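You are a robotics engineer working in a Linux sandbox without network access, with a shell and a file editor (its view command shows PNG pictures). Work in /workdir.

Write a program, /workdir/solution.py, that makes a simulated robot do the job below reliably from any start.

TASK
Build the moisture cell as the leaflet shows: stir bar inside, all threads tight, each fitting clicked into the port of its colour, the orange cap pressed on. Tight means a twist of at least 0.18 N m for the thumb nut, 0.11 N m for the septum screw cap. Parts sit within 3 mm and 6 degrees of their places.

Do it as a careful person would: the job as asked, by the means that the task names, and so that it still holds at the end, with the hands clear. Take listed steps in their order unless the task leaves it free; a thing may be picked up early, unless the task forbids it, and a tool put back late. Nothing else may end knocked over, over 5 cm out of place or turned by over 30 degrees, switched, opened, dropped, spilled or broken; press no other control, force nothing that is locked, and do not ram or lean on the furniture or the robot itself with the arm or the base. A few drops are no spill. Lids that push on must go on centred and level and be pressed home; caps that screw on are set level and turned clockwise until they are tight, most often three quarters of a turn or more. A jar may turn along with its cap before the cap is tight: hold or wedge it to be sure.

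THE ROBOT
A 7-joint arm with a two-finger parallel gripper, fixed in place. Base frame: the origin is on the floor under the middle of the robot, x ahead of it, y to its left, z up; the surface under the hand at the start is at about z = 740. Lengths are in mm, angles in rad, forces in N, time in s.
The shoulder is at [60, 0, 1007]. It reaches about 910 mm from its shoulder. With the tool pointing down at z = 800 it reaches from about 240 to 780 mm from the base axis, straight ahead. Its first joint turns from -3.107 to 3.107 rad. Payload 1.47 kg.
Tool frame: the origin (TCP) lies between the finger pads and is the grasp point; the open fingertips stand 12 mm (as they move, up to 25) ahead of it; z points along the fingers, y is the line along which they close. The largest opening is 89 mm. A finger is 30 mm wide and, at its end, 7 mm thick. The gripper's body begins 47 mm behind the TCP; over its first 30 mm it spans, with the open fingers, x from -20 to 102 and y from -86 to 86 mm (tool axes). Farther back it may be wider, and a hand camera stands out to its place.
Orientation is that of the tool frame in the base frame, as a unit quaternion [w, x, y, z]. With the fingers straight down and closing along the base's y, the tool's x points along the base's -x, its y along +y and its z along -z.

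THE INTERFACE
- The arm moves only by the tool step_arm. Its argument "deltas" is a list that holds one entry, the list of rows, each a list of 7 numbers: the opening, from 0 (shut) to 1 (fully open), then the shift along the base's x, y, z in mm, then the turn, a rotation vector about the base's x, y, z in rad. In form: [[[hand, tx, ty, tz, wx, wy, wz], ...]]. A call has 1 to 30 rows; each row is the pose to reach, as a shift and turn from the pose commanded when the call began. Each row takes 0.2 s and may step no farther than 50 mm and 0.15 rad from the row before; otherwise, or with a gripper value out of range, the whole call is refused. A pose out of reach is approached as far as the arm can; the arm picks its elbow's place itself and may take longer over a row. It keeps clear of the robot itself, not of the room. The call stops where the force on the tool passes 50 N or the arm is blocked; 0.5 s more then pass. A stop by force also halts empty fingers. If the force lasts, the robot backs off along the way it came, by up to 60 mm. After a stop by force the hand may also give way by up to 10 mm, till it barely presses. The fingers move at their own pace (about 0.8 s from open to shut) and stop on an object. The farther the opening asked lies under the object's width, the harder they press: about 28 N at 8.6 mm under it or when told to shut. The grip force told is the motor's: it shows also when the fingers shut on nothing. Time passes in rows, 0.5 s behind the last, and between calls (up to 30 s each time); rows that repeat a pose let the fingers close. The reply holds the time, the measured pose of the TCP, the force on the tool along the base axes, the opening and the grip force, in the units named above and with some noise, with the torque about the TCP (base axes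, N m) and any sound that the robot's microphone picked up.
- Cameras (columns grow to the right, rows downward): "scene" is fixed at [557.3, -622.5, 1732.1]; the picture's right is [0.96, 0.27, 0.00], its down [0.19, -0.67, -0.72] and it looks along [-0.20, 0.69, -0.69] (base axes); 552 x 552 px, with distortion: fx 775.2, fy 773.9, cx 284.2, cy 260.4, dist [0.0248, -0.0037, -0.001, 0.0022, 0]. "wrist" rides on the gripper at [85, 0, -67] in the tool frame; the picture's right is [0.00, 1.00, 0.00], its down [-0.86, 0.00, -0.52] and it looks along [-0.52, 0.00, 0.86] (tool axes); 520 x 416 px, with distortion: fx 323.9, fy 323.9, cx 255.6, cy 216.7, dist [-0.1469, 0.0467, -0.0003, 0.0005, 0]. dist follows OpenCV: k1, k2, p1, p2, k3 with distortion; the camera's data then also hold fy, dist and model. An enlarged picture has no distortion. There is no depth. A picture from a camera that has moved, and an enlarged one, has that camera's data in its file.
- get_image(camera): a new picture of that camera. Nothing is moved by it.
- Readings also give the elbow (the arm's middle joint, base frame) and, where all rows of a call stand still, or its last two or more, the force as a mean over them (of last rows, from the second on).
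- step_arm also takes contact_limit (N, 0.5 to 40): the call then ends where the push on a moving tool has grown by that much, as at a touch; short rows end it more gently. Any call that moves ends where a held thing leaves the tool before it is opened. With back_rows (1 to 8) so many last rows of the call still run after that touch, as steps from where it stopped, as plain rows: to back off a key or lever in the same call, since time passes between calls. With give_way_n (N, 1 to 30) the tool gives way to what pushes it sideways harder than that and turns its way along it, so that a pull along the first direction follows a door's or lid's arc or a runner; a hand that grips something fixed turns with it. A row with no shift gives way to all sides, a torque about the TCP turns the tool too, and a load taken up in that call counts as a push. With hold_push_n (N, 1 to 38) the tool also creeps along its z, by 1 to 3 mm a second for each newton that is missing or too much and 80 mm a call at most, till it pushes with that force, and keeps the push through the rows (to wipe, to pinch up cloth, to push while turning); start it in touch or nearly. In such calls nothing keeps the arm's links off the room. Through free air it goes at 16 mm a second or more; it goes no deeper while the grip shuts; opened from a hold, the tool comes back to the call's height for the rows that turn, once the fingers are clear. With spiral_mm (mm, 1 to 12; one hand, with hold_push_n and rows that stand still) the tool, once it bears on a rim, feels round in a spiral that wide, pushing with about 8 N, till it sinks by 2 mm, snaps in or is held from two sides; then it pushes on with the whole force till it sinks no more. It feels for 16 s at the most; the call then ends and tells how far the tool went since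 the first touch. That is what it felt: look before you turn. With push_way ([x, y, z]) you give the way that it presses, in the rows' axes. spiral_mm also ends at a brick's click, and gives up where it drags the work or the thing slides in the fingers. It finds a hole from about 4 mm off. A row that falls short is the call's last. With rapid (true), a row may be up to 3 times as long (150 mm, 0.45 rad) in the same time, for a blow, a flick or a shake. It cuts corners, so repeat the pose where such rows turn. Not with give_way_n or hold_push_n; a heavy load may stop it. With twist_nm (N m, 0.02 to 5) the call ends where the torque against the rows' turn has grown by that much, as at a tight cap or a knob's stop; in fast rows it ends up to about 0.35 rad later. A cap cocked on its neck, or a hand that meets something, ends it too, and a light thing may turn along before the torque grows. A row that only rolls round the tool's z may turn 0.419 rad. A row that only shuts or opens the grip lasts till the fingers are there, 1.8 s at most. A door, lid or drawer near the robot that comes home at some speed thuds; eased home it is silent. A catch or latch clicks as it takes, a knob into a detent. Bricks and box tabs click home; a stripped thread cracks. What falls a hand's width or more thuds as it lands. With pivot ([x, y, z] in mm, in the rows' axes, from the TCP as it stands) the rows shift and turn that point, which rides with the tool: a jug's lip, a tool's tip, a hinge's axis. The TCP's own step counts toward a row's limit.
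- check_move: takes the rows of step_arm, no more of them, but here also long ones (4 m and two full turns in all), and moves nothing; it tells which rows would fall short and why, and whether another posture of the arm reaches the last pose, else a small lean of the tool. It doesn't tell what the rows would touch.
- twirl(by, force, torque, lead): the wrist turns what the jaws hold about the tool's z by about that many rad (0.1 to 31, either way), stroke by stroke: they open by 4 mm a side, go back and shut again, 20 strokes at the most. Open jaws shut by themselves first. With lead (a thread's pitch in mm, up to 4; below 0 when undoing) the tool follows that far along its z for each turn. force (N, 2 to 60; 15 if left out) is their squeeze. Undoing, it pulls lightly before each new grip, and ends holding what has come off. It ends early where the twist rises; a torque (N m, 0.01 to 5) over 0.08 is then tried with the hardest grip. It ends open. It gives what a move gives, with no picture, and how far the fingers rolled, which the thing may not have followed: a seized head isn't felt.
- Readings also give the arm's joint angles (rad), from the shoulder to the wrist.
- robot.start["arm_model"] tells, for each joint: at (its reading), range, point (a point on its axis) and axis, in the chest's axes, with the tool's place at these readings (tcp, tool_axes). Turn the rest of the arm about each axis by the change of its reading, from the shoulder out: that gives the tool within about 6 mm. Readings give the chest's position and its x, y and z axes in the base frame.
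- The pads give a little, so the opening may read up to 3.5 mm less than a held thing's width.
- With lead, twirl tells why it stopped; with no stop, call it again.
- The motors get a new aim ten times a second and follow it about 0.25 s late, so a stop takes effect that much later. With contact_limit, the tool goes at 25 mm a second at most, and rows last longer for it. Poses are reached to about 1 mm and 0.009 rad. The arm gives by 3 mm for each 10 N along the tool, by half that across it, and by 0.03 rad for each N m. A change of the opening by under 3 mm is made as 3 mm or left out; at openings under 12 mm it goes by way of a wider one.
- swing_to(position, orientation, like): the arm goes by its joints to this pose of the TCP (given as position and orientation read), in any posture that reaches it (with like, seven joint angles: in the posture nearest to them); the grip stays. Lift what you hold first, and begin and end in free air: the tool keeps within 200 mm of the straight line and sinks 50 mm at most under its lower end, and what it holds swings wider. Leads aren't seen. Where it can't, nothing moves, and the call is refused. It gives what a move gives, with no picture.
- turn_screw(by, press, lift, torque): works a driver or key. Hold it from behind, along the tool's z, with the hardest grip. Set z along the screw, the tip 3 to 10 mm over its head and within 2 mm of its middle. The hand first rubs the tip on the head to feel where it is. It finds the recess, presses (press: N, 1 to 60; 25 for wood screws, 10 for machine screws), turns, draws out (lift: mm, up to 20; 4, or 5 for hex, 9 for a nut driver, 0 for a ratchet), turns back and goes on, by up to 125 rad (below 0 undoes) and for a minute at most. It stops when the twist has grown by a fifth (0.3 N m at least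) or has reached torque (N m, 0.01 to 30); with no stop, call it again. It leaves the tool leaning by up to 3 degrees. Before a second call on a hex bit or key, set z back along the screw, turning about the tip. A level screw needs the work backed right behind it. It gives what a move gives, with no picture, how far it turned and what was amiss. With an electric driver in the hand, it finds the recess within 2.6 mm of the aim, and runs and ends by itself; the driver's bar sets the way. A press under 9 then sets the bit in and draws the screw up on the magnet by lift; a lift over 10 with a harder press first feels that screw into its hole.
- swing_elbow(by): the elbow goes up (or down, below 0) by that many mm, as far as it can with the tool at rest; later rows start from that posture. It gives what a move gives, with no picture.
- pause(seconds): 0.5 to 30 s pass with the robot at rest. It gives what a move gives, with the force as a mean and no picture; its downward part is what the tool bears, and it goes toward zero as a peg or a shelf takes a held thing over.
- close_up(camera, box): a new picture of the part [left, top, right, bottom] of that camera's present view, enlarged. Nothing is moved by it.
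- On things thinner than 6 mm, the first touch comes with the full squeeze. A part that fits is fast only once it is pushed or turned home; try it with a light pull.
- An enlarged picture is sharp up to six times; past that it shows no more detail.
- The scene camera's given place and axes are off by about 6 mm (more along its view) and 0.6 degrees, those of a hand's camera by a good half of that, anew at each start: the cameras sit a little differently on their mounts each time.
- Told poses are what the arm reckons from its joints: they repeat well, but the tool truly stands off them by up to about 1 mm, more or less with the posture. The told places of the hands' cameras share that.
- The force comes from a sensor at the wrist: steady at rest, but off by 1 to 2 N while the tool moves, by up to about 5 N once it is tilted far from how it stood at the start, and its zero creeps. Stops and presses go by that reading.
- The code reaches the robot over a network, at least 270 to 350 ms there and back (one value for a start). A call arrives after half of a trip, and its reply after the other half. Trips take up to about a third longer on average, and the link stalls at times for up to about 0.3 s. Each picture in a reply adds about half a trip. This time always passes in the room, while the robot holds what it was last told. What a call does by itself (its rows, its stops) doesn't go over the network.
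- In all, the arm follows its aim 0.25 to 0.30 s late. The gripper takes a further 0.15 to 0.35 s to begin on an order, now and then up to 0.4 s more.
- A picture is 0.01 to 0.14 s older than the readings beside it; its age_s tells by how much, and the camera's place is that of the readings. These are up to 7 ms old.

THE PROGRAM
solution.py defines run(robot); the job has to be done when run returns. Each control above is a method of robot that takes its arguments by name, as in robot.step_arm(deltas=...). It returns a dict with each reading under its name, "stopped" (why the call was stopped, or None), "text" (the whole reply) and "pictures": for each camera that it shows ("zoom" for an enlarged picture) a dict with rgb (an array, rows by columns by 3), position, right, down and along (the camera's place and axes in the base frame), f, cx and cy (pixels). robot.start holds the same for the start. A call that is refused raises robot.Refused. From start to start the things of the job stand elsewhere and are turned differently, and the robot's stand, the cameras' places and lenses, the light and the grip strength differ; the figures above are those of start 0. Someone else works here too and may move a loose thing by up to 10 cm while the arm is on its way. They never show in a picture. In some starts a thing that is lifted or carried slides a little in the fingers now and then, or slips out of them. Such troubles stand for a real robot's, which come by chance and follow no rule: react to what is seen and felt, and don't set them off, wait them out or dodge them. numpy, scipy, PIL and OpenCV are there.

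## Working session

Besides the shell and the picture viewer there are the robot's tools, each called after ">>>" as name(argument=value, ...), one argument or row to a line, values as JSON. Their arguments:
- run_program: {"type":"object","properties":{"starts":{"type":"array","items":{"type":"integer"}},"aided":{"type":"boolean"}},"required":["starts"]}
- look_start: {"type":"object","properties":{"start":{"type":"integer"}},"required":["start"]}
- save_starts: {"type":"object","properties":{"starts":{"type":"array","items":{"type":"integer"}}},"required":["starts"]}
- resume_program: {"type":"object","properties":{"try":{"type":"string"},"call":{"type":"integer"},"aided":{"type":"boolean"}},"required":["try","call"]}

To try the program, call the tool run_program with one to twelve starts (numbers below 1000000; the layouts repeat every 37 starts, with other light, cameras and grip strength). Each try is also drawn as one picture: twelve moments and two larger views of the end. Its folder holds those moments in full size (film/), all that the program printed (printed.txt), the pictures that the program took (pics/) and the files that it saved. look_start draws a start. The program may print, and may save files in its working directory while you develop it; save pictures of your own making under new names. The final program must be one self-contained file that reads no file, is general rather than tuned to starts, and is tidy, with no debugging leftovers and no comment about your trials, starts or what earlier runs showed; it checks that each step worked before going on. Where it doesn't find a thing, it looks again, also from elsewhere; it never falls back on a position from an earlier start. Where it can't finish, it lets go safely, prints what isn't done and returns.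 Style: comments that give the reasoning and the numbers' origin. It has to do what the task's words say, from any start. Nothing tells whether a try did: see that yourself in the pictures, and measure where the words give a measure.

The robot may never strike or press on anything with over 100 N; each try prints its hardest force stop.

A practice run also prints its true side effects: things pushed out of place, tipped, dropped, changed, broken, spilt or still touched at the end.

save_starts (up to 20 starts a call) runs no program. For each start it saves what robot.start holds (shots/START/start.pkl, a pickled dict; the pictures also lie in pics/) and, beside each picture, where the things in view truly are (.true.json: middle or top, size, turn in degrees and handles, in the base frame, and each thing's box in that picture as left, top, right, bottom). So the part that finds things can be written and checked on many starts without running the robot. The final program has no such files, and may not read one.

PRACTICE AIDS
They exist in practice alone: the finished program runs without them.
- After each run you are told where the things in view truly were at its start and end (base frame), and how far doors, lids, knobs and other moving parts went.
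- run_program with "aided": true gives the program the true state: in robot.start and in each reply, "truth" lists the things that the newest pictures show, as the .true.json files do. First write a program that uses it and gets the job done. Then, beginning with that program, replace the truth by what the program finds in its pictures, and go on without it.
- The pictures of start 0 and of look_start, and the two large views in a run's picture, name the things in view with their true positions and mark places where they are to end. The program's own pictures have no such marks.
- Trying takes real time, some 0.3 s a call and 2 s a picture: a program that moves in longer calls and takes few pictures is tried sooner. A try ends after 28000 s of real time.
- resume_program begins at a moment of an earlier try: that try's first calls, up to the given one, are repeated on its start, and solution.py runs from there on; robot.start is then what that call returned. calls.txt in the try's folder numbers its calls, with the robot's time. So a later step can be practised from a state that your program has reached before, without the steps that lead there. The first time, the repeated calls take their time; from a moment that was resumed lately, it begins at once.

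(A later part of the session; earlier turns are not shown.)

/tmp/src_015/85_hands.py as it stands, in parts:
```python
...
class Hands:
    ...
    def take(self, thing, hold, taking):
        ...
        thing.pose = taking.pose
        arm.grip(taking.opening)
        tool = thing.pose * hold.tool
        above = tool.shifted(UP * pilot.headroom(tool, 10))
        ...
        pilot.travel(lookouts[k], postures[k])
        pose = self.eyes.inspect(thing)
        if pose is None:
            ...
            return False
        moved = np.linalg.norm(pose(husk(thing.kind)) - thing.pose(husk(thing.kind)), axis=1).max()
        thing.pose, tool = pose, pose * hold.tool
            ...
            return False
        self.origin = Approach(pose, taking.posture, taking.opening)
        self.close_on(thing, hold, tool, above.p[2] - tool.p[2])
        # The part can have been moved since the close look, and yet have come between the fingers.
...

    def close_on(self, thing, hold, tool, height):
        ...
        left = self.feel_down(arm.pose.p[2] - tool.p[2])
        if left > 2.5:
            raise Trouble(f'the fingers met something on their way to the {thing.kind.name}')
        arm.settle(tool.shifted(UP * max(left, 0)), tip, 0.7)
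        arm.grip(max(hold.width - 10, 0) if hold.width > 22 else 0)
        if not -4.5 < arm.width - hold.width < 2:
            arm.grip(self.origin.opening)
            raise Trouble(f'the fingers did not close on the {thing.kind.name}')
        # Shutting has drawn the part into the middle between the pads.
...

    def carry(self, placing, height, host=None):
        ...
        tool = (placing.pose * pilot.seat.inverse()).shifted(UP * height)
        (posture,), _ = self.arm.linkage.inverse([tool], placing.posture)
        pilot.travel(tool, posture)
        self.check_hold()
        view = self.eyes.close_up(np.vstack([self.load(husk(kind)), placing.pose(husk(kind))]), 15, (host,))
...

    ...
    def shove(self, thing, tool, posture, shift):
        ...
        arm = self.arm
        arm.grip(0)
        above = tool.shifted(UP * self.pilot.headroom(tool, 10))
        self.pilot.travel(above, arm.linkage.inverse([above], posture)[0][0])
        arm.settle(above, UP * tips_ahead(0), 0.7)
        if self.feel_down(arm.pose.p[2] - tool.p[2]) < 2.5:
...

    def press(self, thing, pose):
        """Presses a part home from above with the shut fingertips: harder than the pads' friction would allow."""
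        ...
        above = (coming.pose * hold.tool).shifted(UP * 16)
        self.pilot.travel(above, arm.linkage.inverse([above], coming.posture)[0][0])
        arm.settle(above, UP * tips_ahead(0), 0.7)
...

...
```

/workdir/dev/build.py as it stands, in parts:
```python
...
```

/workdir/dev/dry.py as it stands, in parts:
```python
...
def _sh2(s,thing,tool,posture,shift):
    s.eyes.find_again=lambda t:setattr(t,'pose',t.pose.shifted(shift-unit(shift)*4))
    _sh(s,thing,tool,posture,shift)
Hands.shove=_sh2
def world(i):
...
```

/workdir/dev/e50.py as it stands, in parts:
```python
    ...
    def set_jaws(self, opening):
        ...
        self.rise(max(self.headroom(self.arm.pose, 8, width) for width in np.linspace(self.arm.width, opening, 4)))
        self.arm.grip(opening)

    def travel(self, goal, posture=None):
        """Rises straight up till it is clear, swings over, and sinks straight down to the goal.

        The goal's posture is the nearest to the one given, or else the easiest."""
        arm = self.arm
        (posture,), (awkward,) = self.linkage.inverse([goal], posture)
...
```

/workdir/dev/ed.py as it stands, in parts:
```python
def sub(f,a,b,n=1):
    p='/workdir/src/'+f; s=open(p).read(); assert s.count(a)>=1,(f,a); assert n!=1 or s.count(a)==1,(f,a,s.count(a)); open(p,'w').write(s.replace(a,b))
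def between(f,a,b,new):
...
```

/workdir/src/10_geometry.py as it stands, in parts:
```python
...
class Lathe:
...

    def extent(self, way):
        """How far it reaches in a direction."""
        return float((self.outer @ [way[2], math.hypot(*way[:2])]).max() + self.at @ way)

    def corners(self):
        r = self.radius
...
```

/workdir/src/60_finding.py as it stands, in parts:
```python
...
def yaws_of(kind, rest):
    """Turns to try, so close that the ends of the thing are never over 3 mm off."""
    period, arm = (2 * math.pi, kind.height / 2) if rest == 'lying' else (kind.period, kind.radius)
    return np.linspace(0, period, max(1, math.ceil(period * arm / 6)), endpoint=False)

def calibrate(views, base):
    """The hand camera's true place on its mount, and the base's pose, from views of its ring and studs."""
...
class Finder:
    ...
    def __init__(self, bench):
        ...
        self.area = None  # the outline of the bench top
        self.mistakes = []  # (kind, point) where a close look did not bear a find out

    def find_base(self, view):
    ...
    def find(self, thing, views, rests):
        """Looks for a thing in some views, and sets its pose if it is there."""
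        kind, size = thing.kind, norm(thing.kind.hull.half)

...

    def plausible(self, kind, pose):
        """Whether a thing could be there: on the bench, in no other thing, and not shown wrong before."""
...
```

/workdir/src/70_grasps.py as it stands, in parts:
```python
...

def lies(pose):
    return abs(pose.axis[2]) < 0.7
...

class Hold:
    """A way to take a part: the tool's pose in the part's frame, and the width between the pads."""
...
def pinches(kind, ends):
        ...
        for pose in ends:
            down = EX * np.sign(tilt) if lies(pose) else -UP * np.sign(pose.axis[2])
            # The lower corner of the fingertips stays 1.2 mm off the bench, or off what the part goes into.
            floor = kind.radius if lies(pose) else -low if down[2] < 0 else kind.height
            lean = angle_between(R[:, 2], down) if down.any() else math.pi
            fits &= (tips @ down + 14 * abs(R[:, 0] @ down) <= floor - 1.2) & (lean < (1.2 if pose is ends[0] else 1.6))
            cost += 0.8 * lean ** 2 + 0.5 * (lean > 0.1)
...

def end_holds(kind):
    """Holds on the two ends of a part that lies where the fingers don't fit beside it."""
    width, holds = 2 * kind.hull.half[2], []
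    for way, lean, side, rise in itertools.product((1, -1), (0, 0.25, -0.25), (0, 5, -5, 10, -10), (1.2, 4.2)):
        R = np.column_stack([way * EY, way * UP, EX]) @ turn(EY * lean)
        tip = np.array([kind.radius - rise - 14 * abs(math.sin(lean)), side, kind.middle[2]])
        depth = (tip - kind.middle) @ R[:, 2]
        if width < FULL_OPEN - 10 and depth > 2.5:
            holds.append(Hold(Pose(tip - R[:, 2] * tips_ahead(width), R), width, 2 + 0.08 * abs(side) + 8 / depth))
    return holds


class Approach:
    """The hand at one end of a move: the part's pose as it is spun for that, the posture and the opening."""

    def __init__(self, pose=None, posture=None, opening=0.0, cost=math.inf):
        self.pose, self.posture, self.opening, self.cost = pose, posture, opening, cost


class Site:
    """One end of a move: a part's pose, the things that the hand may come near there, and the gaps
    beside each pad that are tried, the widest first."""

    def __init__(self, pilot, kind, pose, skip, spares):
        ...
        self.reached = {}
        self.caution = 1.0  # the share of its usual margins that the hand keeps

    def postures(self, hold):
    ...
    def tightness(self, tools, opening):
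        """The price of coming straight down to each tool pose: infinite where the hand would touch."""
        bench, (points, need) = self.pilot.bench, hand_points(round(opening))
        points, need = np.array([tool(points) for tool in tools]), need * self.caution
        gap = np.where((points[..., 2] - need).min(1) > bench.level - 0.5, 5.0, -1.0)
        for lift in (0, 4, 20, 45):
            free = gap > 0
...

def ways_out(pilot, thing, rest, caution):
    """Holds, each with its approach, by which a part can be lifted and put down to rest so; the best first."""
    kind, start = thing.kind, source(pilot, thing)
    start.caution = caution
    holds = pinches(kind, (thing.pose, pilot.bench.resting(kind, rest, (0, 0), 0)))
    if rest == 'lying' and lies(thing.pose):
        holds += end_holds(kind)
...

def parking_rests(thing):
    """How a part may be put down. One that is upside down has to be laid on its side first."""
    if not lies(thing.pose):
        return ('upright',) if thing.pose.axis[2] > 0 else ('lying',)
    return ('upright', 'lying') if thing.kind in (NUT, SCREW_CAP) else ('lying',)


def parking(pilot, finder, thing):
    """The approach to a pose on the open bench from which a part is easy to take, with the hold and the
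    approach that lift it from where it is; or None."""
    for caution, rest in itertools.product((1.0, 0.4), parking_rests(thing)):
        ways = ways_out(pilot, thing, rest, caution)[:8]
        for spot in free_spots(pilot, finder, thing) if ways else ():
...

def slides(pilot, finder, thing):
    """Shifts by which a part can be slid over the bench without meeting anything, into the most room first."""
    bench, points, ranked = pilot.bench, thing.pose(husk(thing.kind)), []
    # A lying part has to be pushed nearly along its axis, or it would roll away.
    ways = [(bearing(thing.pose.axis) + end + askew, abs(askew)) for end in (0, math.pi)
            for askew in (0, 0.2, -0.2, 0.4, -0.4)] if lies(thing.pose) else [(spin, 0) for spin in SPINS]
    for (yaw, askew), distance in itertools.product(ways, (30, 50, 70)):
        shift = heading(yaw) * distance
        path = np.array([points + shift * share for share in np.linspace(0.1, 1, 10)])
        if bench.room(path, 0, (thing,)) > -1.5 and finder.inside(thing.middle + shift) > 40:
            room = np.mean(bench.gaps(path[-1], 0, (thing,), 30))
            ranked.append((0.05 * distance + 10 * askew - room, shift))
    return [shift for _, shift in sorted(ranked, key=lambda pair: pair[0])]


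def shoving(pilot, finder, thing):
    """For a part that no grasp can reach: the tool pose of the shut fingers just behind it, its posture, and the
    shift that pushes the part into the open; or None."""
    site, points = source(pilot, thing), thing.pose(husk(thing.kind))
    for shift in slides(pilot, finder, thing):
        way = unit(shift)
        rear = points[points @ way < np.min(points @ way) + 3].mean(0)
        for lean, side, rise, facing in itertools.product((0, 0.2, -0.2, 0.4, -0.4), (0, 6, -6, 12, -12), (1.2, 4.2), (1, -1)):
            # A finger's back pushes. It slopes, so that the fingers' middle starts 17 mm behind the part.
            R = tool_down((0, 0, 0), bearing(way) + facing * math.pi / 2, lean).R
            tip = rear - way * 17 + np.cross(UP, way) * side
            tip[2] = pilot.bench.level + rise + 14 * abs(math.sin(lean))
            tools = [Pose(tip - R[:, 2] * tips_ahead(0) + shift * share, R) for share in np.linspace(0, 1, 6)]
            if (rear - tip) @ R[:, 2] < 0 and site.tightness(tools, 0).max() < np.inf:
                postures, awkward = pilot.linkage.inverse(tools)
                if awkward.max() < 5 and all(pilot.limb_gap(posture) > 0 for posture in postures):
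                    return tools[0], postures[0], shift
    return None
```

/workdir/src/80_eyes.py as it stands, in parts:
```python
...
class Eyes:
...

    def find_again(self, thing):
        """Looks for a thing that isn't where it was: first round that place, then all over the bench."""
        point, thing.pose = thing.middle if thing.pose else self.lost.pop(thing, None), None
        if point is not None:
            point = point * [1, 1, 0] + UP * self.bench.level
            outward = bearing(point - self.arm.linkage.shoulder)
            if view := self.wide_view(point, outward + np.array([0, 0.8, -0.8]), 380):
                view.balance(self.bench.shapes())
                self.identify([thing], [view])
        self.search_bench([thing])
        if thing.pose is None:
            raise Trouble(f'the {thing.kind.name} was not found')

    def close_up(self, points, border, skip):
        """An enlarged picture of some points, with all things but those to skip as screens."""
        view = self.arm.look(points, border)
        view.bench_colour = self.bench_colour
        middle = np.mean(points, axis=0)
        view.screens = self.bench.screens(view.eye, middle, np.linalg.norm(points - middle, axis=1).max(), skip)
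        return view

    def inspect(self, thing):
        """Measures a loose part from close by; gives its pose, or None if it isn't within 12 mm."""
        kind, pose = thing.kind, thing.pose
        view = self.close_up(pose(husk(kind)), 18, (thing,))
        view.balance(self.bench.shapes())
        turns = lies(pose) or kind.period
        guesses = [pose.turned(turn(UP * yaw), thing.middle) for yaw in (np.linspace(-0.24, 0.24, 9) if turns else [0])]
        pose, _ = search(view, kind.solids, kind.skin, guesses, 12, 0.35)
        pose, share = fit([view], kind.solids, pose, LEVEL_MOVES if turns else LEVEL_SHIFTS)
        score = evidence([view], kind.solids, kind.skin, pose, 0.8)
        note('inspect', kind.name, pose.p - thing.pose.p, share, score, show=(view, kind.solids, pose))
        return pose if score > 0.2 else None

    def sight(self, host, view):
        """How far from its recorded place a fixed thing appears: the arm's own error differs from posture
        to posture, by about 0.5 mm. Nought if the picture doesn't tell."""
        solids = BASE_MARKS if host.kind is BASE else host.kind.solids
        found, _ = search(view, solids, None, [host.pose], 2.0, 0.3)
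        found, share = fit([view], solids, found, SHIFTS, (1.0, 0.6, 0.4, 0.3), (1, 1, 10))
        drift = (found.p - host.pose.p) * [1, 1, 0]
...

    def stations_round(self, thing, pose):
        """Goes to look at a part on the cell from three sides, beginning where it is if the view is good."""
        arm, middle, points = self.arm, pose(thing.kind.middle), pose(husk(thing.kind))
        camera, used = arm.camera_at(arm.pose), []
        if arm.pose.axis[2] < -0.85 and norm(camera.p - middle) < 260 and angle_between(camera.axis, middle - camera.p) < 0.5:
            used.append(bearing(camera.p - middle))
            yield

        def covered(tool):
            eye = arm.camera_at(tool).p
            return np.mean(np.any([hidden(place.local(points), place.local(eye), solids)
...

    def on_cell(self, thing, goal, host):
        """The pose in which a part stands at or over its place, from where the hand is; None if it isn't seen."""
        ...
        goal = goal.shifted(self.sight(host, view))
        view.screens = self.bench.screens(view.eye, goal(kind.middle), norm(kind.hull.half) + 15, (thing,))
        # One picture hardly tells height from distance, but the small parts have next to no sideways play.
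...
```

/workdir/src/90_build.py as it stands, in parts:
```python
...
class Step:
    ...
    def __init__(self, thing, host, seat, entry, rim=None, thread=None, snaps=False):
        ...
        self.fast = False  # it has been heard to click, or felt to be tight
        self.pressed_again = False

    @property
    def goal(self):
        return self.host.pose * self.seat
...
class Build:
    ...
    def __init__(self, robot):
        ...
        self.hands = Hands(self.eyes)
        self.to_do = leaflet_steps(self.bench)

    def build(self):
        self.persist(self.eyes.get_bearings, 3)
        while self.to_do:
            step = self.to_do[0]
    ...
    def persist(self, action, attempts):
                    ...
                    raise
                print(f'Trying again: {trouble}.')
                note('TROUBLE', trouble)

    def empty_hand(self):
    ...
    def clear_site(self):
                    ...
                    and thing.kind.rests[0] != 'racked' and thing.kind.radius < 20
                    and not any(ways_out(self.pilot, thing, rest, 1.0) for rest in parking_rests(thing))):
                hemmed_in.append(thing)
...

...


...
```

```bash
cd /workdir/dev; cat > e51.py <<'E'
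from ed import *
between(GRA,'def lies(','class Hold','''def leans(pose):
    """Whether a part lies or slants, rather than standing on one of its ends."""
    return abs(pose.axis[2]) < 0.94


def spun(kind, pose):
    """Poses that can't be told from this one; a leaning part's have their y level, for the jaws to close along."""
    if kind.period:
        return [pose]
    if not leans(pose):
        return [pose * upright((0, 0, 0), spin) for spin in SPINS]
    level = unit(np.cross(UP, pose.axis))
    poses = [Pose(pose.p, np.column_stack([np.cross(y, pose.axis), y, pose.axis])) for y in (level, -level)]
    return poses + [p * Pose(2 * kind.middle, turn(EY * math.pi)) for p in poses if kind in (BAR, SIEVE)]


''')
sub(GRA,'''            down = EX * np.sign(tilt) if lies(pose) else -UP * np.sign(pose.axis[2])
            # The lower corner of the fingertips stays 1.2 mm off the bench, or off what the part goes into.
            floor = kind.radius if lies(pose) else -low if down[2] < 0 else kind.height
            lean = angle_between(R[:, 2], down) if down.any() else math.pi
''','''            up = pose.axis[2] if leans(pose) and kind is not LID else np.sign(pose.axis[2])
            down = np.array([math.copysign(math.sqrt(1 - up ** 2), tilt), 0, -up])
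            # The lower corner of the fingertips stays 1.2 mm off the bench, or off what the part goes into.
            floor, lean = -low if up == 1 else kind.extent(down), angle_between(R[:, 2], down)
''')
between(GRA,'def end_holds(','class Approach','''def end_holds(kind):
    """Holds on the two ends of a part that lies where the fingers don't fit beside it.

    The jaws may close askew, as long as the line between the two touches stays in the pads' friction cone."""
    points, holds = husk(kind), []
    for askew in (0, 0.2, -0.2, 0.35, -0.35):
        frame = turn(EX * askew)
        along = points @ frame[:, 2]
        first, last = (points[np.abs(along - end) < 0.3].mean(0) * [0, 1, 1] for end in (along.min(), along.max()))
        width, middle = np.ptp(along), (first + last) / 2
        if width > FULL_OPEN - 10 or angle_between(last - first, frame[:, 2]) > 0.3:
            continue
        for way, lean, side, rise in itertools.product((1, -1), (0, 0.25, -0.25), (0, 5, -5, 10, -10), (1.2, 4.2)):
            R = frame @ np.column_stack([way * EY, way * UP, EX]) @ turn(EY * lean)
            tip = middle + frame @ [kind.radius - rise - 14 * abs(math.sin(lean)), side, 0]
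            depth = (tip - middle) @ R[:, 2]
            if depth > 2.5:
                cost = 2 + 0.08 * abs(side) + 8 / depth + 2 * abs(askew)
                holds.append(Hold(Pose(tip - R[:, 2] * tips_ahead(width), R), width, cost))
    return holds


''')
sub(GRA,'''        self.caution = 1.0  # the share of its usual margins that the hand keeps
''','''        self.tight = False  # whether the hand makes do with smaller margins
''')
between(GRA,'''        bench, (points, need) = self.pilot.bench''','''        for lift in (0, 4, 20, 45)''','''        bench, (points, need) = self.pilot.bench, hand_points(round(opening), self.tight)
        points = np.array([tool(points) for tool in tools])
        gap = np.where((points[..., 2] - need).min(1) > bench.level - 0.5, 5.0, -1.0)
        for other in self.pilot.blocked:
            gap[[norm(tool.p - other.p) < 7 and np.abs(tool.R - other.R).max() < 0.15 for tool in tools]] = -1
''')
sub(GRA,'''def ways_out(pilot, thing, rest, caution):''','''def ways_out(pilot, thing, rest, tight=False):''')
sub(GRA,'start.caution = caution','start.tight = tight')
sub(GRA,"if rest == 'lying' and lies(thing.pose):","if rest == 'lying' and abs(thing.pose.axis[2]) < 0.5:")
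between(GRA,'def parking_rests(','def parking(','''def parking_rests(thing):
    """How a part may be put down. One that is upside down has to be laid on its side first."""
    kind, up = thing.kind, thing.pose.axis[2]
    if kind in (RING, LID):
        return ('upright',)
    stands = kind.rests[0] == 'upright' and up > (-0.7 if kind in (GLASS, NUT, SCREW_CAP) else 0.7)
    return ('upright', 'lying') if stands else ('lying',)


''')
sub(GRA,'''    for caution, rest in itertools.product((1.0, 0.4), parking_rests(thing)):
        ways = ways_out(pilot, thing, rest, caution)[:8]''','''    for rest, tight in itertools.product(parking_rests(thing), (False, True)):
        ways = ways_out(pilot, thing, rest, tight)[:8]''')
between(GRA,'def slides(',None,'''def slides(pilot, finder, thing):
    """Shifts by which a part can be slid over the bench without meeting anything, into the most room first."""
    bench, points, ranked = pilot.bench, thing.pose(husk(thing.kind)), []
    touching = min(bench.room(points, 0, (thing,)), 0) - 0.7
    # A lying part has to be pushed nearly along its axis, or it would roll away.
    ways = [(bearing(thing.pose.axis) + end + askew, abs(askew)) for end in (0, math.pi)
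            for askew in np.linspace(-0.6, 0.6, 13)] if leans(thing.pose) else [(spin, 0) for spin in SPINS]
    ways += [(bench.base.pose.yaw + spin, 0.7) for spin in SPINS[::6]]
    for (yaw, askew), distance in itertools.product(ways, (30, 50, 70, 100)):
        shift = heading(yaw) * distance
        path = np.array([points + shift * share for share in np.linspace(0, 1, distance // 4)])
        if bench.room(path, 0, (thing,)) > touching and finder.inside(thing.middle + shift) > 40:
            gaps = bench.gaps(path[-1], 0, (thing,), 30)
            ranked.append((0.1 * distance + 10 * askew - gaps.mean() - gaps.min() / 2, shift))
    return [shift for _, shift in sorted(ranked, key=lambda pair: pair[0])]


def pushers(pilot, thing, way):
    """Poses of the shut fingers from which a finger's back meets a part low down when they move along a way."""
    points, across, hand = thing.pose(husk(thing.kind)), np.cross(UP, way), hand_points(0)[0]
    # A finger's back slopes by 0.4 rad. Unless it is rolled upright, it meets a standing part at the top and tips it.
    for roll, lean, facing in itertools.product((0, 0.45) if leans(thing.pose) else (0.45, 0), (0, 0.2, -0.2), (1, -1)):
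        R = turn(-across * roll) @ tool_down((0, 0, 0), bearing(way) + facing * math.pi / 2, lean).R
        nose = way + UP * (roll - 0.4)
        rear = points[points @ nose < np.min(points @ nose) + 2].mean(0)
        for side, rise in itertools.product((0, 5, -5, 9, -9, 12, -12), (1.2, 4.2)):
            tip = rear + across * side
            tip[2] = pilot.bench.level + rise + 14 * abs(math.sin(lean)) + 7 * math.sin(roll)
            if (rear - tip) @ R[:, 2] > -1:
                continue
            for back in range(12, 60, 4):
                tool = Pose(tip - way * back - R[:, 2] * tips_ahead(0), R)
                own = thing.pose.local(np.vstack([tool(hand) + UP * lift for lift in (0, 20, 45)]))
                if min(solid.distance(own).min() for solid in thing.kind.solids) > 3:
                    yield tool
                    break


def shoving(pilot, finder, thing):
    """For a part that no grasp can reach: the tool pose of the shut fingers just behind it, its posture, and the
    shift that pushes the part into the open; or None."""
    site, hopeless = source(pilot, thing), set()
    site.tight = True
    for shift in slides(pilot, finder, thing):
        way = round(bearing(shift), 2)
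        if way in hopeless:
            continue
        hopeless.add(way)
        for tool in pushers(pilot, thing, unit(shift)):
            if site.tightness([tool], 0)[0] < np.inf:
                hopeless.discard(way)
                tools = [tool.shifted(shift * share) for share in np.linspace(0, 1, 6)]
                if site.tightness(tools, 0).max() < np.inf:
                    postures, awkward = pilot.linkage.inverse(tools)
                    if awkward.max() < 5 and all(pilot.limb_gap(posture) > 0 for posture in postures):
                        return tool, postures[0], shift
    return None
''')
# ---- finding
sub(FIN,"""    period, arm = (2 * math.pi, kind.height / 2) if rest == 'lying' else (kind.period, kind.radius)""",
"""    period, arm = (2 * math.pi, kind.height / 2) if rest in ('lying', 'tipped') else (kind.period, kind.radius)""")
sub(FIN,"""        self.mistakes = []  # (kind, point) where a close look did not bear a find out
""","")
sub(FIN,"kind, size = thing.kind, norm(thing.kind.hull.half)","kind, size = thing.kind, thing.kind.size")
sub(FIN,'''def calibrate(views, base):''','''def attitudes(kind):
    """Orientations in which a part may have come to rest, so close that its ends are never over 7 mm off."""
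    step = float(np.clip(10 / kind.size, 0.2, 0.4))
    steepest = 0.7 if kind in (LID, RING) else math.pi / 2 if kind in (BAR, SIEVE) else math.pi
    tilts = [turn(heading(way) * tilt) for tilt in np.linspace(0, steepest, math.ceil(steepest / step) + 1)
             for way in np.linspace(0, 2 * math.pi, max(1, round(2 * math.pi * math.sin(tilt) / step)), endpoint=False)]
    return [tilt @ turn(UP * spin) for tilt in tilts for spin in np.arange(0, kind.period or step, step)], step


def vote(views, kind, turns, points, grain):
    """For each of some orientations, the score and the pose at that one of some points where all views
    together show the thing best."""
    centre, found = points.mean(0), []
    offsets = [view.project(points) - view.project(centre) for view in views]
    radii = [np.abs(offset).max() / view.scale(centre) + 2 * grain for view, offset in zip(views, offsets)]
    cells = {}
    for R in turns:
        total = 0
        for k, view in enumerate(views):
            scores, shrink, share = score_map(view, kind.solids, kind.skin, kind.placed(centre, R), radii[k], grain)
            if k not in cells:
                cells[k] = (np.round(offsets[k] / shrink).astype(int) + len(scores) // 2) @ [1, len(scores)]
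            total = total + scores.ravel()[cells[k]] * min(1, share / 0.6)
        found.append((float(total.max()) / len(views), kind.placed(points[total.argmax()], R)))
    return sorted(found, key=lambda pair: -pair[0])


def calibrate(views, base):''')
between(FIN,'    def plausible(',None,'''    def find_fallen(self, thing, views, point, radius):
        """Looks for a part that may rest on or against other things, any way up, within a radius of a point."""
        bench, kind = self.bench, thing.kind
        grain, (turns, step) = float(np.clip(kind.size / 18, 1, 2.5)), attitudes(kind)
        across = np.arange(-radius, radius + 1, 2 * grain)
        heights = np.arange(min(kind.hull.half), 150, 2 * grain) + bench.level
        points = np.stack(np.meshgrid(point[0] + across, point[1] + across, heights), -1).reshape(-1, 3)
        gaps = np.minimum(bench.gaps(points, 0, self.holders(kind), kind.size + 1), points[:, 2] - bench.level)
        # Its middle is neither inside another thing nor farther from all than its own size.
        points = points[(gaps > 2) & (gaps < kind.size) & ((points[:, 2] < bench.level + 50 + kind.size) | (gaps < 15))]
        for view in views:
            view.screens = []
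        rough = []
        for _, pose in vote(views, kind, turns, points, grain):
            if len(rough) < 8 and all(norm(pose(kind.middle) - other(kind.middle)) > 8
                                      or angle_between(pose.axis, other.axis) > 2 * step for other in rough):
                rough.append(pose)
        best, best_score = None, 0.0
        for pose in rough:
            pose, score = self.refine(kind, views, pose, step / 2, grain / 2)
            if score > best_score and self.plausible(kind, pose):
                best, best_score = pose, score
        note('fallen', kind.name, best_score, best and (best(kind.middle), best.axis))
        thing.pose = best if best_score > 0.2 else None

    def refine(self, kind, views, pose, step, grain):
        """Fits a rough pose with all its freedoms, and lays it flat if it nearly is; gives it with its score."""
        middle, axes = pose(kind.middle), pose.R.T[:3 if kind.period else 2]
        for view in views:
            view.screens = self.bench.screens(view.eye, middle, kind.size + 10)
        turns = [turn(np.array(x) @ axes) @ pose.R for x in itertools.product((-step, 0, step), repeat=len(axes))]
        points = middle + np.array(list(itertools.product(range(-6, 7), repeat=3))) * 1.6 * grain
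        pose = vote(views, kind, turns, points, grain)[0][1]
        pose, share = fit(views, kind.solids, pose, freedoms(np.eye(3), axes), (3 * grain, 1.5, 1.0, 0.6, 0.4))
        middle = pose(kind.middle)
        for rest in kind.rests:
            flat = self.bench.resting(kind, rest, middle, bearing(pose.axis) if leans(pose) else pose.yaw)
            if angle_between(flat.axis, pose.axis) < 2.5 / kind.size and abs(flat(kind.middle)[2] - middle[2]) < 1.5:
                pose, share = fit(views, kind.solids, flat, LEVEL_MOVES)
                break
        return pose, math.sqrt(share * evidence(views, kind.solids, kind.skin, pose, 0.8))

    def plausible(self, kind, pose):
        """Whether a thing could be there: on the bench, and in no other thing."""
        middle, skip = pose(kind.middle), self.holders(kind)
        return (self.inside(middle) > -12 and self.bench.room(pose(husk(kind)), 0, skip) > -2.5
                and self.bench.room(middle[None], 0, skip) > 2.5
                and pose.p[2] - kind.extent(-pose.R[2]) > self.bench.level - 2.5)
''')
# ---- eyes
sub(EYE,'        self.arm.grip(FULL_OPEN)\n        # With a pitch','        self.pilot.set_jaws(FULL_OPEN)\n        # With a pitch')
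sub(EYE,'norm(kind.hull.half) + 15','kind.size + 15')
between(EYE,'    def find_again(','    def close_up(','''    def find_again(self, thing):
        """Looks for a part that isn't where it was: first round that place, then all over the bench.

        One that was lost from the hand, or that seems to be where it has just been missed, may lean on something."""
        fell = thing in self.lost
        point, thing.pose = thing.middle if thing.pose else self.lost.pop(thing, None), None
        if point is not None:
            point = point * [1, 1, 0] + UP * self.bench.level
            outward = bearing(point - self.arm.linkage.shoulder)
            if view := self.wide_view(point, outward + np.array([0, 0.8, -0.8]), 380):
                view.balance(self.bench.shapes())
                self.identify([thing], [view])
            if thing.pose is None:
                self.study(thing, point, 70)
                fell = False
            else:
                fell |= norm((thing.middle - point)[:2]) < 12
        if thing.pose is None:
            self.search_bench([thing])
            fell = True
        if thing.pose and fell:
            rough, middle, thing.pose = thing.pose, thing.middle, None
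            self.study(thing, middle, 30)
            thing.pose = thing.pose or rough
        if thing.pose is None:
            raise Trouble(f'the {thing.kind.name} was not found')

    def study(self, thing, point, radius):
        """Looks from three sides for a part that has fallen within a radius of a point."""
        self.pilot.set_jaws(FULL_OPEN)
        point, reach, views = np.array([*point[:2], self.bench.level + 15]), radius + thing.kind.size, []
        for _ in self.stations(point + [heading(spin) * radius / 2 for spin in SPINS[::2]], 170 + reach, (), 0.1):
            views.append(self.close_up(point[None], reach, ()))
            views[-1].balance(self.bench.shapes())
        if len(views) > 1:
            self.finder.find_fallen(thing, views, point, radius)

    def covered(self, tool, points, skip):
        """The share of some points that things hide from the camera while the tool is at a pose."""
        eye = self.arm.camera_at(tool).p
        return np.mean(np.any([hidden(place.local(points), place.local(eye), solids)
                               for solids, place in self.bench.shapes(skip)], axis=0))

    def stations(self, points, distance, skip, pitch=-0.15, used=()):
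        """Goes to see some points from three sides, less the yaws that are used up; the clearest views first."""
        used = list(used)
        for _ in range(3 - len(used)):
            poses = [self.arm.viewpoint(points.mean(0), distance, yaw, pitch) for yaw in SPINS[::2]
                     if all(abs(wrap(yaw - other)) > 0.9 for other in used)]
            if self.pilot.go_to_any(sorted(poses, key=lambda tool: self.covered(tool, points, skip))):
                used.append(self.arm.pose.yaw)
                yield

''')
sub(EYE,'turns = lies(pose) or kind.period','turns = leans(pose) or kind.period')
sub(EYE,'return pose if score > 0.2 else None','return pose if score > 0.2 and share > 0.36 else None')
between(EYE,'    def stations_round(','    def on_cell(','''    def stations_round(self, thing, pose):
        """Goes to look at a part on the cell from three sides, beginning where it is if the view is good."""
        arm, middle = self.arm, pose(thing.kind.middle)
        camera, used = arm.camera_at(arm.pose), []
        if arm.pose.axis[2] < -0.85 and norm(camera.p - middle) < 260 and angle_between(camera.axis, middle - camera.p) < 0.5:
            used.append(bearing(camera.p - middle))
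            yield
        yield from self.stations(pose(husk(thing.kind)), 215, (thing,), used=used)

''')
# ---- hands
between(HAN,'        arm.grip(taking.opening)\n','        pose = self.eyes.inspect','''        pilot.set_jaws(taking.opening)
        tool, points = thing.pose * hold.tool, thing.pose(husk(thing.kind))
        above = tool.shifted(UP * pilot.headroom(tool, 10))
        lookouts = [above.shifted(-tool.axis * back) for back in (30, 15, 0)]
        postures, awkward = arm.linkage.inverse(lookouts, taking.posture)
        k = next((k for k in (0, 1) if awkward[k] < np.inf and pilot.gap(lookouts[k], postures[k]) > 8), 2)
        hidden_from_lookout = self.eyes.covered(lookouts[k], points, (thing,)) > 0.4
        if hidden_from_lookout:
            next(self.eyes.stations(points, 215, (thing,), 0.1), None)
        else:
            pilot.travel(lookouts[k], postures[k])
''')
sub(HAN,'''        moved = np.linalg.norm(pose(husk(thing.kind)) - thing.pose(husk(thing.kind)), axis=1).max()''','''        moved = np.linalg.norm(pose(husk(thing.kind)) - points, axis=1).max()''')
sub(HAN,'''        self.origin = Approach(pose, taking.posture, taking.opening)
''','''        if hidden_from_lookout:
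            pilot.travel(lookouts[k], postures[k])
        self.origin = Approach(pose, taking.posture, taking.opening)
''')
sub(HAN,'''        if left > 2.5:
            raise''','''        if left > 2.5:
            self.pilot.blocked.append(tool)
            raise''')
sub(HAN,'''            arm.grip(self.origin.opening)
''','''            self.pilot.blocked.append(tool)
            arm.grip(self.origin.opening)
''')
sub(HAN,'''        (posture,), _ = self.arm.linkage.inverse([tool], placing.posture)
        pilot.travel(tool, posture)
''','''        pilot.travel(tool, placing.posture)
''')
sub(HAN,'''        self.arm.grip(opening)
        self.rise()

    def rise(self):
        if self.arm.shift(UP * max(40, self.pilot.headroom(self.arm.pose, 24))):
            raise Trouble('the hand met something on its way up')
''','''        self.arm.grip(opening)
        self.arm.shift(UP * 12, stride=2.5)  # rubber clings to a pad, and rides up with it at a quick start
        self.rise()

    def rise(self):
        self.pilot.rise(max(30, self.pilot.headroom(self.arm.pose, 24)))
''')
between(HAN,'''        arm.grip(0)
        above = tool.shifted''','    def press(','''        self.pilot.set_jaws(0)
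        above = tool.shifted(UP * self.pilot.headroom(tool, 10))
        self.pilot.travel(above, posture)
        arm.settle(above, UP * tips_ahead(0), 0.7)
        self.pilot.blocked.append(tool)  # should the part stay where it is, the next try is another one
        if self.feel_down(arm.pose.p[2] - tool.p[2]) < 2.5:
            start = arm.pose.p
            arm.shift(shift + unit(shift) * 4, stride=5, contact_limit=6)
            arm.shift(-unit(shift) * 3)
            self.eyes.lost[thing], thing.pose = thing.middle + arm.pose.p - start, None
        self.rise()

''')
sub(HAN,'''        arm.grip(0)
        above = (coming.pose * hold.tool).shifted(UP * 16)
        self.pilot.travel(above, arm.linkage.inverse([above], coming.posture)[0][0])
''','''        self.pilot.set_jaws(0)
        above = (coming.pose * hold.tool).shifted(UP * 16)
        self.pilot.travel(above, coming.posture)
''')
# ---- build
sub(BUI,'''        arm.grip(coming.opening)
''','''        self.pilot.set_jaws(coming.opening)
''')
sub(BUI,'self.pilot.travel(above, arm.linkage.inverse([above], coming.posture)[0][0])','self.pilot.travel(above, coming.posture)')
sub(BUI,'arm, kind, goal = self.arm, step.thing.kind, step.goal\n        left = self.look_at','kind, goal = step.thing.kind, step.goal\n        left = self.look_at')
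sub(BUI,'ways_out(self.pilot, thing, rest, 1.0)','ways_out(self.pilot, thing, rest)')
sub(BUI,'                self.arm.grip(FULL_OPEN)','                self.pilot.set_jaws(FULL_OPEN)')
sub(BUI,'''        self.pressed_again = False

''','''        self.pressed_again = False
        self.secures = None  # the step before, if its part lies loose till this one is done

''')
sub(BUI,'''        self.to_do = leaflet_steps(self.bench)
''','''        self.to_do = leaflet_steps(self.bench)
        for before, step in itertools.pairwise(self.to_do):
            step.secures = None if before.thread or before.snaps else before
        self.seen = set()  # the steps whose parts were seen in place since anything last went amiss
''')
sub(BUI,'''                print(f'Trying again: {trouble}.')
''','''                print(f'Trying again: {trouble}.')
                self.seen.clear()
''')
sub(BUI,'''        note('park', thing.kind.name)
        for _ in range(4):''','''        note('park', thing.kind.name)
        self.seen.clear()
        for _ in range(5):''')
sub(BUI,'''            if thing.pose is None:
                self.eyes.find_again(thing)
            plan = best_hold(''','''            if thing.pose is None:
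                self.eyes.find_again(thing)
            if step.secures and step.secures not in self.seen and norm((thing.pose.p - step.goal.p)[:2]) > 30:
                self.carry_out(step.secures)
            plan = best_hold(''')
sub(BUI,'''            raise Trouble(f'the {thing.kind.name} is not home and stands {height:.0f} mm over its seat')
''','''            raise Trouble(f'the {thing.kind.name} is not home and stands {height:.0f} mm over its seat')
        self.seen.add(step)
''')
E
python e50.py 2>/dev/null; python e51.py; grep -n "lies(" ../src/*; python - <<'E'
from tools import *
load_src(globals())
print([len(hand_points(w,t)[0]) for w in (0,89) for t in (False,True)])
for k in set(PARTS): print(k.name, len(attitudes(k)[0]), attitudes(k)[1], len(end_holds(k)) if k.grip else 0)
E
```

```text
[1106, 2108, 1106, 2108]
seal ring 53 0.2 60
port stopper 100 0.3640325021271301 180
drying tube 175 0.2763422240965594 260
glass cell 319 0.2 60
dosing tip 248 0.22481249675319384 0
septum screw cap 82 0.4 56
thumb nut 82 0.4 60
stir bar 49 0.4 50
drain tube 248 0.22481249675319384 0
electrode 286 0.21102471222447397 0
orange cap 82 0.4 60
lid 1696 0.2 60
sieve cartridge 70 0.33113308926626095 180
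septum 82 0.4 160
```

```bash
cd /workdir/dev; python - <<'E'
from ed import *
p='/workdir/src/'+GEO; s=open(p).read()
a='''    def extent(self, way):
        """How far it reaches in a direction."""
        return float((self.outer @ [way[2], math.hypot(*way[:2])]).max() + self.at @ way)

'''
b='''    def extent(self, way):
        return float(self.middle @ way + self.half @ np.abs(way))

'''
s=s.replace(a+a,a).replace(b+b,b); open(p,'w').write(s); print(s.count('def extent'))
sub(EYE,'''        fell = thing in self.lost
''','''        fell = thing in self.lost
        if (lift := self.bench.level + 150 - self.arm.pose.p[2]) > 0:
            self.arm.shift(UP * lift)  # well over the part, wherever it now is
''')
s=open('dry.py').read()
s=s.replace("""    s.eyes.find_again=lambda t:setattr(t,'pose',t.pose.shifted(shift-unit(shift)*4))
    _sh(s,thing,tool,posture,shift)
""","""    old=thing.pose; _sh(s,thing,tool,posture,shift); thing.pose=old.shifted(shift); s.eyes.lost.pop(thing)
""")
open('dry.py','w').write(s)
E
cat > hem.py <<'E'
# parts set against the base as the layouts do; can the planner get them out?
from tools import *
import dry as D
G=vars(D); globals().update({k:v for k,v in G.items() if k not in('__name__',)})
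def case(seed):
    rng=np.random.default_rng(seed); i=int(rng.integers(14)); S=world(i); r=Fake(S['start']); B=Build(r); r.B=B; r.snap=0; b=B.bench
    B.arm.mount=Pose(*S['mount']); b.level=S['level']; B.eyes.finder.area=S['area']
    for t,p in zip([b.base,b.leaflet]+b.stands+b.parts,S['poses']): t.pose=p and Pose(*p)
    loose=[t for t in b.parts if t.kind.rests[0]!='racked' and t.pose]
    t=loose[seed%len(loose)]; t.pose=None; base=b.base.pose
    rest='lying' if t.kind in (BAR,TUBE,STOPPER) else 'upright'
    for _ in range(999):
        p=base(heading(rng.uniform(0,6.29))*(88+t.kind.radius+rng.uniform(0,15))); pose=b.resting(t.kind,rest,p,rng.uniform(0,6.3))
        g=lambda q:min(s.distance(base.local(q(husk(t.kind)))).min() for s in BASE.solids)
        if g(pose)>6: continue
        while g(pose)<0: pose=pose.shifted(unit((p-base.p)*[1,1,0])*.5)
        if b.room(pose(husk(t.kind)),0,(b.base,))>10: break
    t.pose=pose; OUT.clear(); t0=time.time()
    desc='%d w%d %s at %s axis %s gap %.1f'%(seed,i,t.kind.name,base.local(t.middle)[:2].round(),(base.R.T@pose.axis)[:2],g(pose))
    return B,t,desc
if __name__=='__main__':
  for seed in (range(int(sys.argv[1]),int(sys.argv[2])) if len(sys.argv)==3 else map(int,sys.argv[1].split(','))):
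    B,t,desc=case(seed); t0=time.time()
    if any(ways_out(B.pilot,t,rest) for rest in parking_rests(t)): res='easy'
    else:
        try: B.park(t); res='parked'
        except Trouble as e: res='FAIL %s'%e
    print(desc,res,'%.0fs'%(time.time()-t0),[o[:4]+o[o.rfind('['):] for o in OUT if o[:4]=='drag'],flush=True)
E
(python hem.py 0 60 > /tmp/h1.txt 2>&1 &) ; timeout 550 python hem.py 60 120 > /tmp/h2.txt 2>&1; cat /tmp/h1.txt /tmp/h2.txt | grep -v " easy "; cat /tmp/h1.txt /tmp/h2.txt | wc -l
```

```text
2
8 w10 thumb nut at [106.  -8.] axis [0. 0.] gap 0.8 parked 19s ['drag[21.21 21.21  0.  ]']
17 w10 septum at [108.  -1.] axis [0. 0.] gap 2.9 parked 5s []
20 w12 thumb nut at [-100.   25.] axis [0. 0.] gap 1.9 parked 5s []
30 w1 septum at [-93.  44.] axis [0. 0.] gap 0.2 parked 9s ['drag[100.   0.   0.]']
35 w1 stir bar at [-103.   27.] axis [0.31 0.95] gap 6.0 parked 5s ['drag[69.99 -1.27  0.  ]']
39 w13 drying tube at [-117.  -30.] axis [-0.91  0.41] gap 0.4 FAIL the fingers can not get at the drying tube 15s []
42 w1 septum at [-93. -33.] axis [0. 0.] gap 0.3 parked 10s ['drag[-30.   0.   0.]']
50 w10 septum at [-95. -35.] axis [0. 0.] gap 2.8 parked 9s ['drag[-21.21 -21.21   0.  ]']
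54 w4 septum at [-96. -12.] axis [0. 0.] gap 0.1 parked 5s []
66 w13 septum at [-93. -38.] axis [0. 0.] gap 0.1 FAIL the fingers can not get at the septum 8s []
69 w0 thumb nut at [-112.  -20.] axis [0. 0.] gap 2.8 parked 8s []
70 w9 septum screw cap at [99. 31.] axis [0. 0.] gap 1.7 parked 15s []
71 w13 stir bar at [-102.  -18.] axis [ 0.07 -1.  ] gap 0.5 FAIL the fingers can not get at the stir bar 5s []
90 w9 septum at [73. 69.] axis [0. 0.] gap 1.5 parked 5s []
93 w13 thumb nut at [-104.  -29.] axis [0. 0.] gap 5.9 FAIL the fingers can not get at the thumb nut 18s ['drag[15.   25.98  0.  ]']
102 w6 septum at [82. 67.] axis [0. 0.] gap 0.0 parked 4s []
107 w1 stir bar at [-99.  14.] axis [ 1.   -0.08] gap 0.2 FAIL the fingers can not get at the stir bar 4s []
111 w6 drying tube at [52. 95.] axis [ 0.22 -0.98] gap 0.2 parked 20s ['drag[ 21.23 -21.19   0.  ]']
119
```

```bash
cd /workdir/dev; python - <<'E'
from ed import *
between(BUI,'    def park(self','    def fetch(','''    def park(self, thing, make_room=True):
        """Moves a part to the open bench; if it can't be got at, its nearest neighbour goes first."""
        note('park', thing.kind.name)
        self.seen.clear()
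        for _ in range(6):
            if thing.pose is None:
                self.eyes.find_again(thing)
            if plan := parking(self.pilot, self.eyes.finder, thing):
                if self.hands.take(thing, *plan[1:]):
                    return self.hands.set_down(plan[0])
            elif plan := shoving(self.pilot, self.eyes.finder, thing):
                note('drag', plan[0].p, plan[0].axis, plan[2])
                self.hands.shove(thing, *plan)
            elif make_room and (neighbours := self.neighbours(thing)):
                self.park(neighbours[0], False)
            else:
                break
        raise Trouble(f'the fingers can not get at the {thing.kind.name}')

    def neighbours(self, thing):
        """The parts still to be built in that lie within 80 mm of one, the nearest first."""
        points = thing.pose(husk(thing.kind))
        gaps = {step.thing: step.thing.kind.hull.distance(step.thing.pose.local(points)).min() for step in self.to_do
                if step.thing is not thing and step.thing.pose and not step.inserted}
        return sorted((other for other in gaps if gaps[other] < 80), key=gaps.get)

''')
E
python hem.py 39,66,71,93,107
```

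```text
39 w13 drying tube at [-117.  -30.] axis [-0.91  0.41] gap 0.4 parked 19s []
66 w13 septum at [-93. -38.] axis [0. 0.] gap 0.1 parked 27s ['drag[-49.5 -49.5   0. ]']
71 w13 stir bar at [-102.  -18.] axis [ 0.07 -1.  ] gap 0.5 parked 10s []
93 w13 thumb nut at [-104.  -29.] axis [0. 0.] gap 5.9 parked 25s ['drag[15.   25.98  0.  ]']
107 w1 stir bar at [-99.  14.] axis [ 1.   -0.08] gap 0.2 parked 9s []
```

```bash
cd /workdir/dev; cat > y5.py <<'E'
# drop test bed: take a part, let it fall, find it, take it again
def fell_report(job,thing,tag):
    b=job.bench; base=b.base.pose
    T=[t for t in DEV['truth'] or [] if NAMES.get(t['name'],t['name'])==thing.kind.name]
    if thing.pose is None: log('## RESULT',tag,thing.kind.name,'NOT FOUND',[(base.local(t['centre']),t['tilt']) for t in T]); return
    t=min(T,key=lambda t:norm(np.array(t['centre'])-thing.middle),default=None)
    log('## RESULT',tag,thing.kind.name,'at',base.local(thing.middle),'tilt %.0f'%math.degrees(math.acos(np.clip(thing.pose.axis[2],-1,1))),'| truth',t and (np.array(t['centre'])-thing.middle,t['tilt']))
def drop(job,thing,rng):
    arm,pilot,b,hands=job.arm,job.pilot,job.bench,job.hands
    pilot.rise(max(pilot.headroom(arm.pose,24),25))
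    load=hands.load(thing.kind.middle); way=unit((b.base.pose.p-load)*[1,1,0]); way=turn(UP*rng.uniform(-.8,.8))@way
    if rng.random()<.55:
        o=min([b.base]+[s for s in b.stands if s.pose],key=lambda o:o.kind.hull.distance(o.pose.local(load[None]))[0]+rng.uniform(0,120))
        own=o.pose.local(load); half=o.kind.hull.half*([.85,1,1] if o is b.base else 1)
        edge=o.pose(np.clip(own,-half,half)); way=unit((edge-load)*[1,1,0]) if norm((edge-load)[:2])>1 else way
        target=edge-way*(45+rng.uniform(-.3,.8)*thing.kind.radius)
        tool=arm.pose.shifted((target-load)*[1,1,0])
    else: tool=arm.pose.shifted(UP*rng.uniform(0,50))
    tool=tool.turned(turn(heading(rng.uniform(0,6.3))*rng.uniform(0,.25)),tool.p)
    tool=tool.shifted(UP*max(pilot.headroom(tool.shifted(way*d),12) for d in (0,30,60,90)))
    try: pilot.travel(tool,arm.posture)
    except Trouble as e: log('## no travel',e)
    p0=hands.load(thing.kind.middle)
    arm.opening=min(89,hands.hold.width+8); arm.shift(way*80,stride=20); arm.grip(arm.opening)
    log('## DROP',thing.kind.name,'from',b.base.pose.local(p0+way*45))
    pilot.carried=None; job.eyes.lost[thing]=p0+way*50
_ff=Finder.find_fallen
def _ff2(self,thing,views,point,radius):
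    j=DEV['job']; save_state(j,'f%03d'%DEV['n']); log('## STUDY',DEV['n'],thing.kind.name,j.bench.parts.index(thing),point.tolist(),radius)
    t=time.time(); _ff(self,thing,views,point,radius); log('## took %.0f'%(time.time()-t))
    if thing.pose: note('overlay',show=(views[-1],thing.kind.solids,thing.pose))
Finder.find_fallen=_ff2
def _build(self):
    self.persist(self.eyes.get_bearings,3)
    rng=np.random.default_rng(int(abs(self.bench.base.pose.p[0])*7+abs(self.bench.base.pose.p[1]))+SALT)
    steps=list(self.to_do)
    for s in steps: s.secures=None
    # hosts that are not on the cell yet are taken to be at their goals for planning
    goals={}
    for s in steps: goals[s]=goals.get(next((o for o in steps if o.thing is s.host),None),self.bench.base.pose)*s.seat
    Step.goal=property(lambda s:goals[s])
    for k in rng.choice(len(steps),NPARTS,replace=False,p=WEIGHTS/WEIGHTS.sum()):
        step=steps[k]; thing=step.thing
        try:
            for n in range(2):
                self.persist(lambda:self.fetch(step),3); log('## TAKEN',thing.kind.name,n)
                drop(self,thing,rng)
                try: self.eyes.find_again(thing)
                finally: fell_report(self,thing,DEV['n'])
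                if self.arm.reading['t']>TLIMIT: return
        except Trouble as e: log('## GAVE UP',thing.kind.name,e)
        if self.arm.reading['t']>TLIMIT: return
Build.build=_build
SALT=0; NPARTS=6; TLIMIT=720
WEIGHTS=np.array([2,1.3,2,1.5,.6,.6,1.2,1,1,1,1,.7,.7,1,.7])
E
python build.py hook y1 y5; cd ..; python -c "
import ast;ast.parse(open('solution.py').read())"; cd dev; timeout 500 python dry.py 1 12 5 13 3:1 4:2
```

```text
2497 lines
1 None ok 322 calls 41s | park port stopper; park thumb nut
12 None ok 318 calls 41s | park septum; drag [543.19 458.75 767.77] [-0.14 -0.14 -0.98] [-49.5  49.5   0. ]; park seal ring
5 None ok 293 calls 29s | park sieve cartridge
13 None ok 280 calls 42s | 
3 1 ok 297 calls 35s | park thumb nut
4 2 ok 278 calls 34s | 
```

```bash
cd /workdir/dev; sed -n 50,66p ../runs/015_start15/log.txt | cut -c1-250; cat > y6.py <<'E'
RESUME='015_start15/state_00'; AT=35; KIND=GLASS; STEPS=1
exec(open('/workdir/dev/y5.py').read().split('def _build(self)')[0]) if False else None
E
python - <<'E'
s=open('y5.py').read(); i=s.index('def _build(self)')
open('y5a.py','w').write(s[:i]); open('y5b.py','w').write(s[i:])
open('y6.py','w').write('''RESUME='015_start15/state_00'; AT=35; KIND=GLASS; STEPS=1
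def _build(self):
    DEV['n']=AT+1; thing=self.bench.part(KIND); self.eyes.lost[thing],thing.pose=thing.middle,None
    self.eyes.find_again(thing); fell_report(self,thing,DEV['n'])
    for step in self.to_do[:STEPS]: self.persist(lambda:self.carry_out(step),3)
Build.build=_build
''')
E
rm y5.py; python build.py hook y1 y5a y6
```

```text
29 close_up None
# inspect glass cell [0.68 0.84 0.  ] 0.66 0.45
30 step_arm (1, array([  1.  ,   0.65,   0.74, -29.74,   0.  ,   0.  ,  -0.  ]), {}) t 70.1 p [341.2, 594.9, 844.0] F [-0.3, -0.3, -0.4] T [0.03, -0.03, 0.0] w 88.9 0.0 2.1s
31 step_arm (10, array([  1.  ,  -0.  ,  -0.  , -45.04,   0.  ,   0.  ,   0.  ]), {'contact_limit': 4.0}) t 73.0 p [341.2, 595.2, 799.4] F [-0.3, -0.1, 0.0] T [0.02, -0.05, 0.0] w 88.9 0.1 4.9s
32 step_arm (2, array([0.83, 0.  , 0.  , 0.  , 0.  , 0.  , 0.  ]), {}) t 74.9 p [341.1, 595.4, 799.6] F [-0.21, -0.18, 0.34] T [0.05, 0.05, -0.01] w 83.7 26.1 4.2s
33 close_up None
# in hand [-1.02 -0.28  0.09] [-0.   -0.01 -0.  ] 0.49
34 step_arm (1, array([ 0.83,  0.  ,  0.  , 30.  ,  0.  ,  0.  ,  0.  ]), {}) t 77.3 p [341.3, 595.5, 830.1] F [-0.1, -0.4, -0.1] T [0.05, -0.01, 0.0] w 74.1 0.0 stopped in row 1: the held thing left the tool; the commanded pose is now the measured o
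# TROUBLE the hand met something on its way up
35 step_arm (2, array([0.83, 0.  , 0.  , 0.  , 0.  , 0.  , 0.  ]), {}) t 78.2 p [341.3, 595.6, 830.0] F [-0.12, -0.41, 0.07] T [0.06, -0.01, 0.0] w 74.1 0.0 stopped in row 1: the held thing left the tool; the commanded pose is now the measured one 2.
36 step_arm (2, array([1., 0., 0., 0., 0., 0., 0.]), {}) t 80.0 p [341.3, 595.6, 830.0] F [-0.07, -0.39, 0.04] T [0.1, 0.0, 0.0] w 88.9 0.1 3.6s
37 swing_to {} t 82.0 p [322.9, 564.9, 1015.3] F [0.2, -0.3, -0.5] T [0.06, 0.04, -0.02] w 88.9 0.1 q [1.14, 0.148, -0.003, 1.936, -0.002, 0.518, 0.005] dq 0.01 5.3s
38 get_image None
# find glass cell 0.19
39 step_arm (2, array([1., 0., 0., 0., 0., 0., 0.]), {}) t 83.9 p [323.7, 565.9, 1015.8] F [-0.06, -0.12, -0.21] T [0.01, 0.01, -0.05] w 88.9 0.2 2.5s
40 swing_to {} t 86.5 p [54.0, 555.3, 1085.8] F [0.0, -0.1, -0.3] T [0.03, -0.01, -0.03] w 88.9 0.1 q [1.487, -0.002, 0.244, 1.847, -0.51, 1.019, 1.154] dq 0.24 4.3s
41 get_image None
2482 lines
```

>>> resume_program(
  try="015_start15",
  call=35,
  aided=true,
)

```text
start 15: the program ran to its end; ended at 390 s after 148 calls; force stops 0; side effects: none; picture: runs/018_start15/film.png
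truly, at the start (base frame, mm): glass cell middle [342.0, 596.0, 776.0], turned -71.0 degrees; cell stir bar middle [286.0, 503.0, 744.0], turned 146.0 degrees; seal ring middle [201.0, 697.0, 746.0], turned -30.0 degrees; cell lid middle [328.0, 265.0, 754.0], turned 48.0 degrees; septum middle [317.0, 453.0, 748.0], turned 136.0 degrees; sieve cartridge middle [434.0, 212.0, 769.0], turned -27.0 degrees; thumb nut middle [521.0, 238.0, 748.0], turned -44.0 degrees; thumb nut middle [83.0, 542.0, 748.0], turned 103.0 degrees; septum screw cap middle [242.0, 306.0, 750.0], turned -105.0 degrees; platinum electrode middle [618.0, 250.0, 798.0], turned -44.0 degrees; dosing tip middle [689.0, 181.0, 795.0], turned -44.0 degrees; drain tube middle [654.0, 216.0, 795.0], turned -44.0 degrees; port stopper middle [686.0, 58.0, 748.0], turned -70.0 degrees; drying tube middle [654.0, 137.0, 750.0], turned 101.0 degrees; drying tube cap middle [600.0, 1.0, 753.0], turned 164.0 degrees; sieve stand middle [455.0, 115.0, 753.0], turned -45.0 degrees
truly, at the end (base frame, mm): glass cell middle [316.0, 641.0, 779.0], turned -69.0 degrees; cell stir bar middle [286.0, 503.0, 744.0], turned 146.0 degrees; seal ring middle [201.0, 697.0, 746.0], turned -30.0 degrees; cell lid middle [328.0, 265.0, 754.0], turned 48.0 degrees; septum middle [317.0, 453.0, 748.0], turned 136.0 degrees; sieve cartridge middle [434.0, 212.0, 769.0], turned -27.0 degrees; thumb nut middle [521.0, 238.0, 748.0], turned -44.0 degrees; thumb nut middle [83.0, 542.0, 748.0], turned 103.0 degrees; septum screw cap middle [242.0, 306.0, 750.0], turned -105.0 degrees; platinum electrode middle [618.0, 250.0, 798.0], turned -44.0 degrees; dosing tip middle [689.0, 181.0, 795.0], turned -44.0 degrees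; drain tube middle [654.0, 216.0, 795.0], turned -44.0 degrees; port stopper middle [686.0, 58.0, 748.0], turned -70.0 degrees; drying tube middle [654.0, 137.0, 750.0], turned 101.0 degrees; drying tube cap middle [600.0, 1.0, 753.0], turned 164.0 degrees; electrode holder stand middle [654.0, 216.0, 772.0], turned -44.0 degrees
Trying again: the glass cell was not found.
Trying again: the glass cell was not found.
Stopped: the glass cell was not found. Not done: glass cell, stir bar, seal ring, lid, thumb nut, thumb nut, septum, septum screw cap, drying tube, sieve cartridge, orange cap, dosing tip, electrode, port stopper, drain tube.
```

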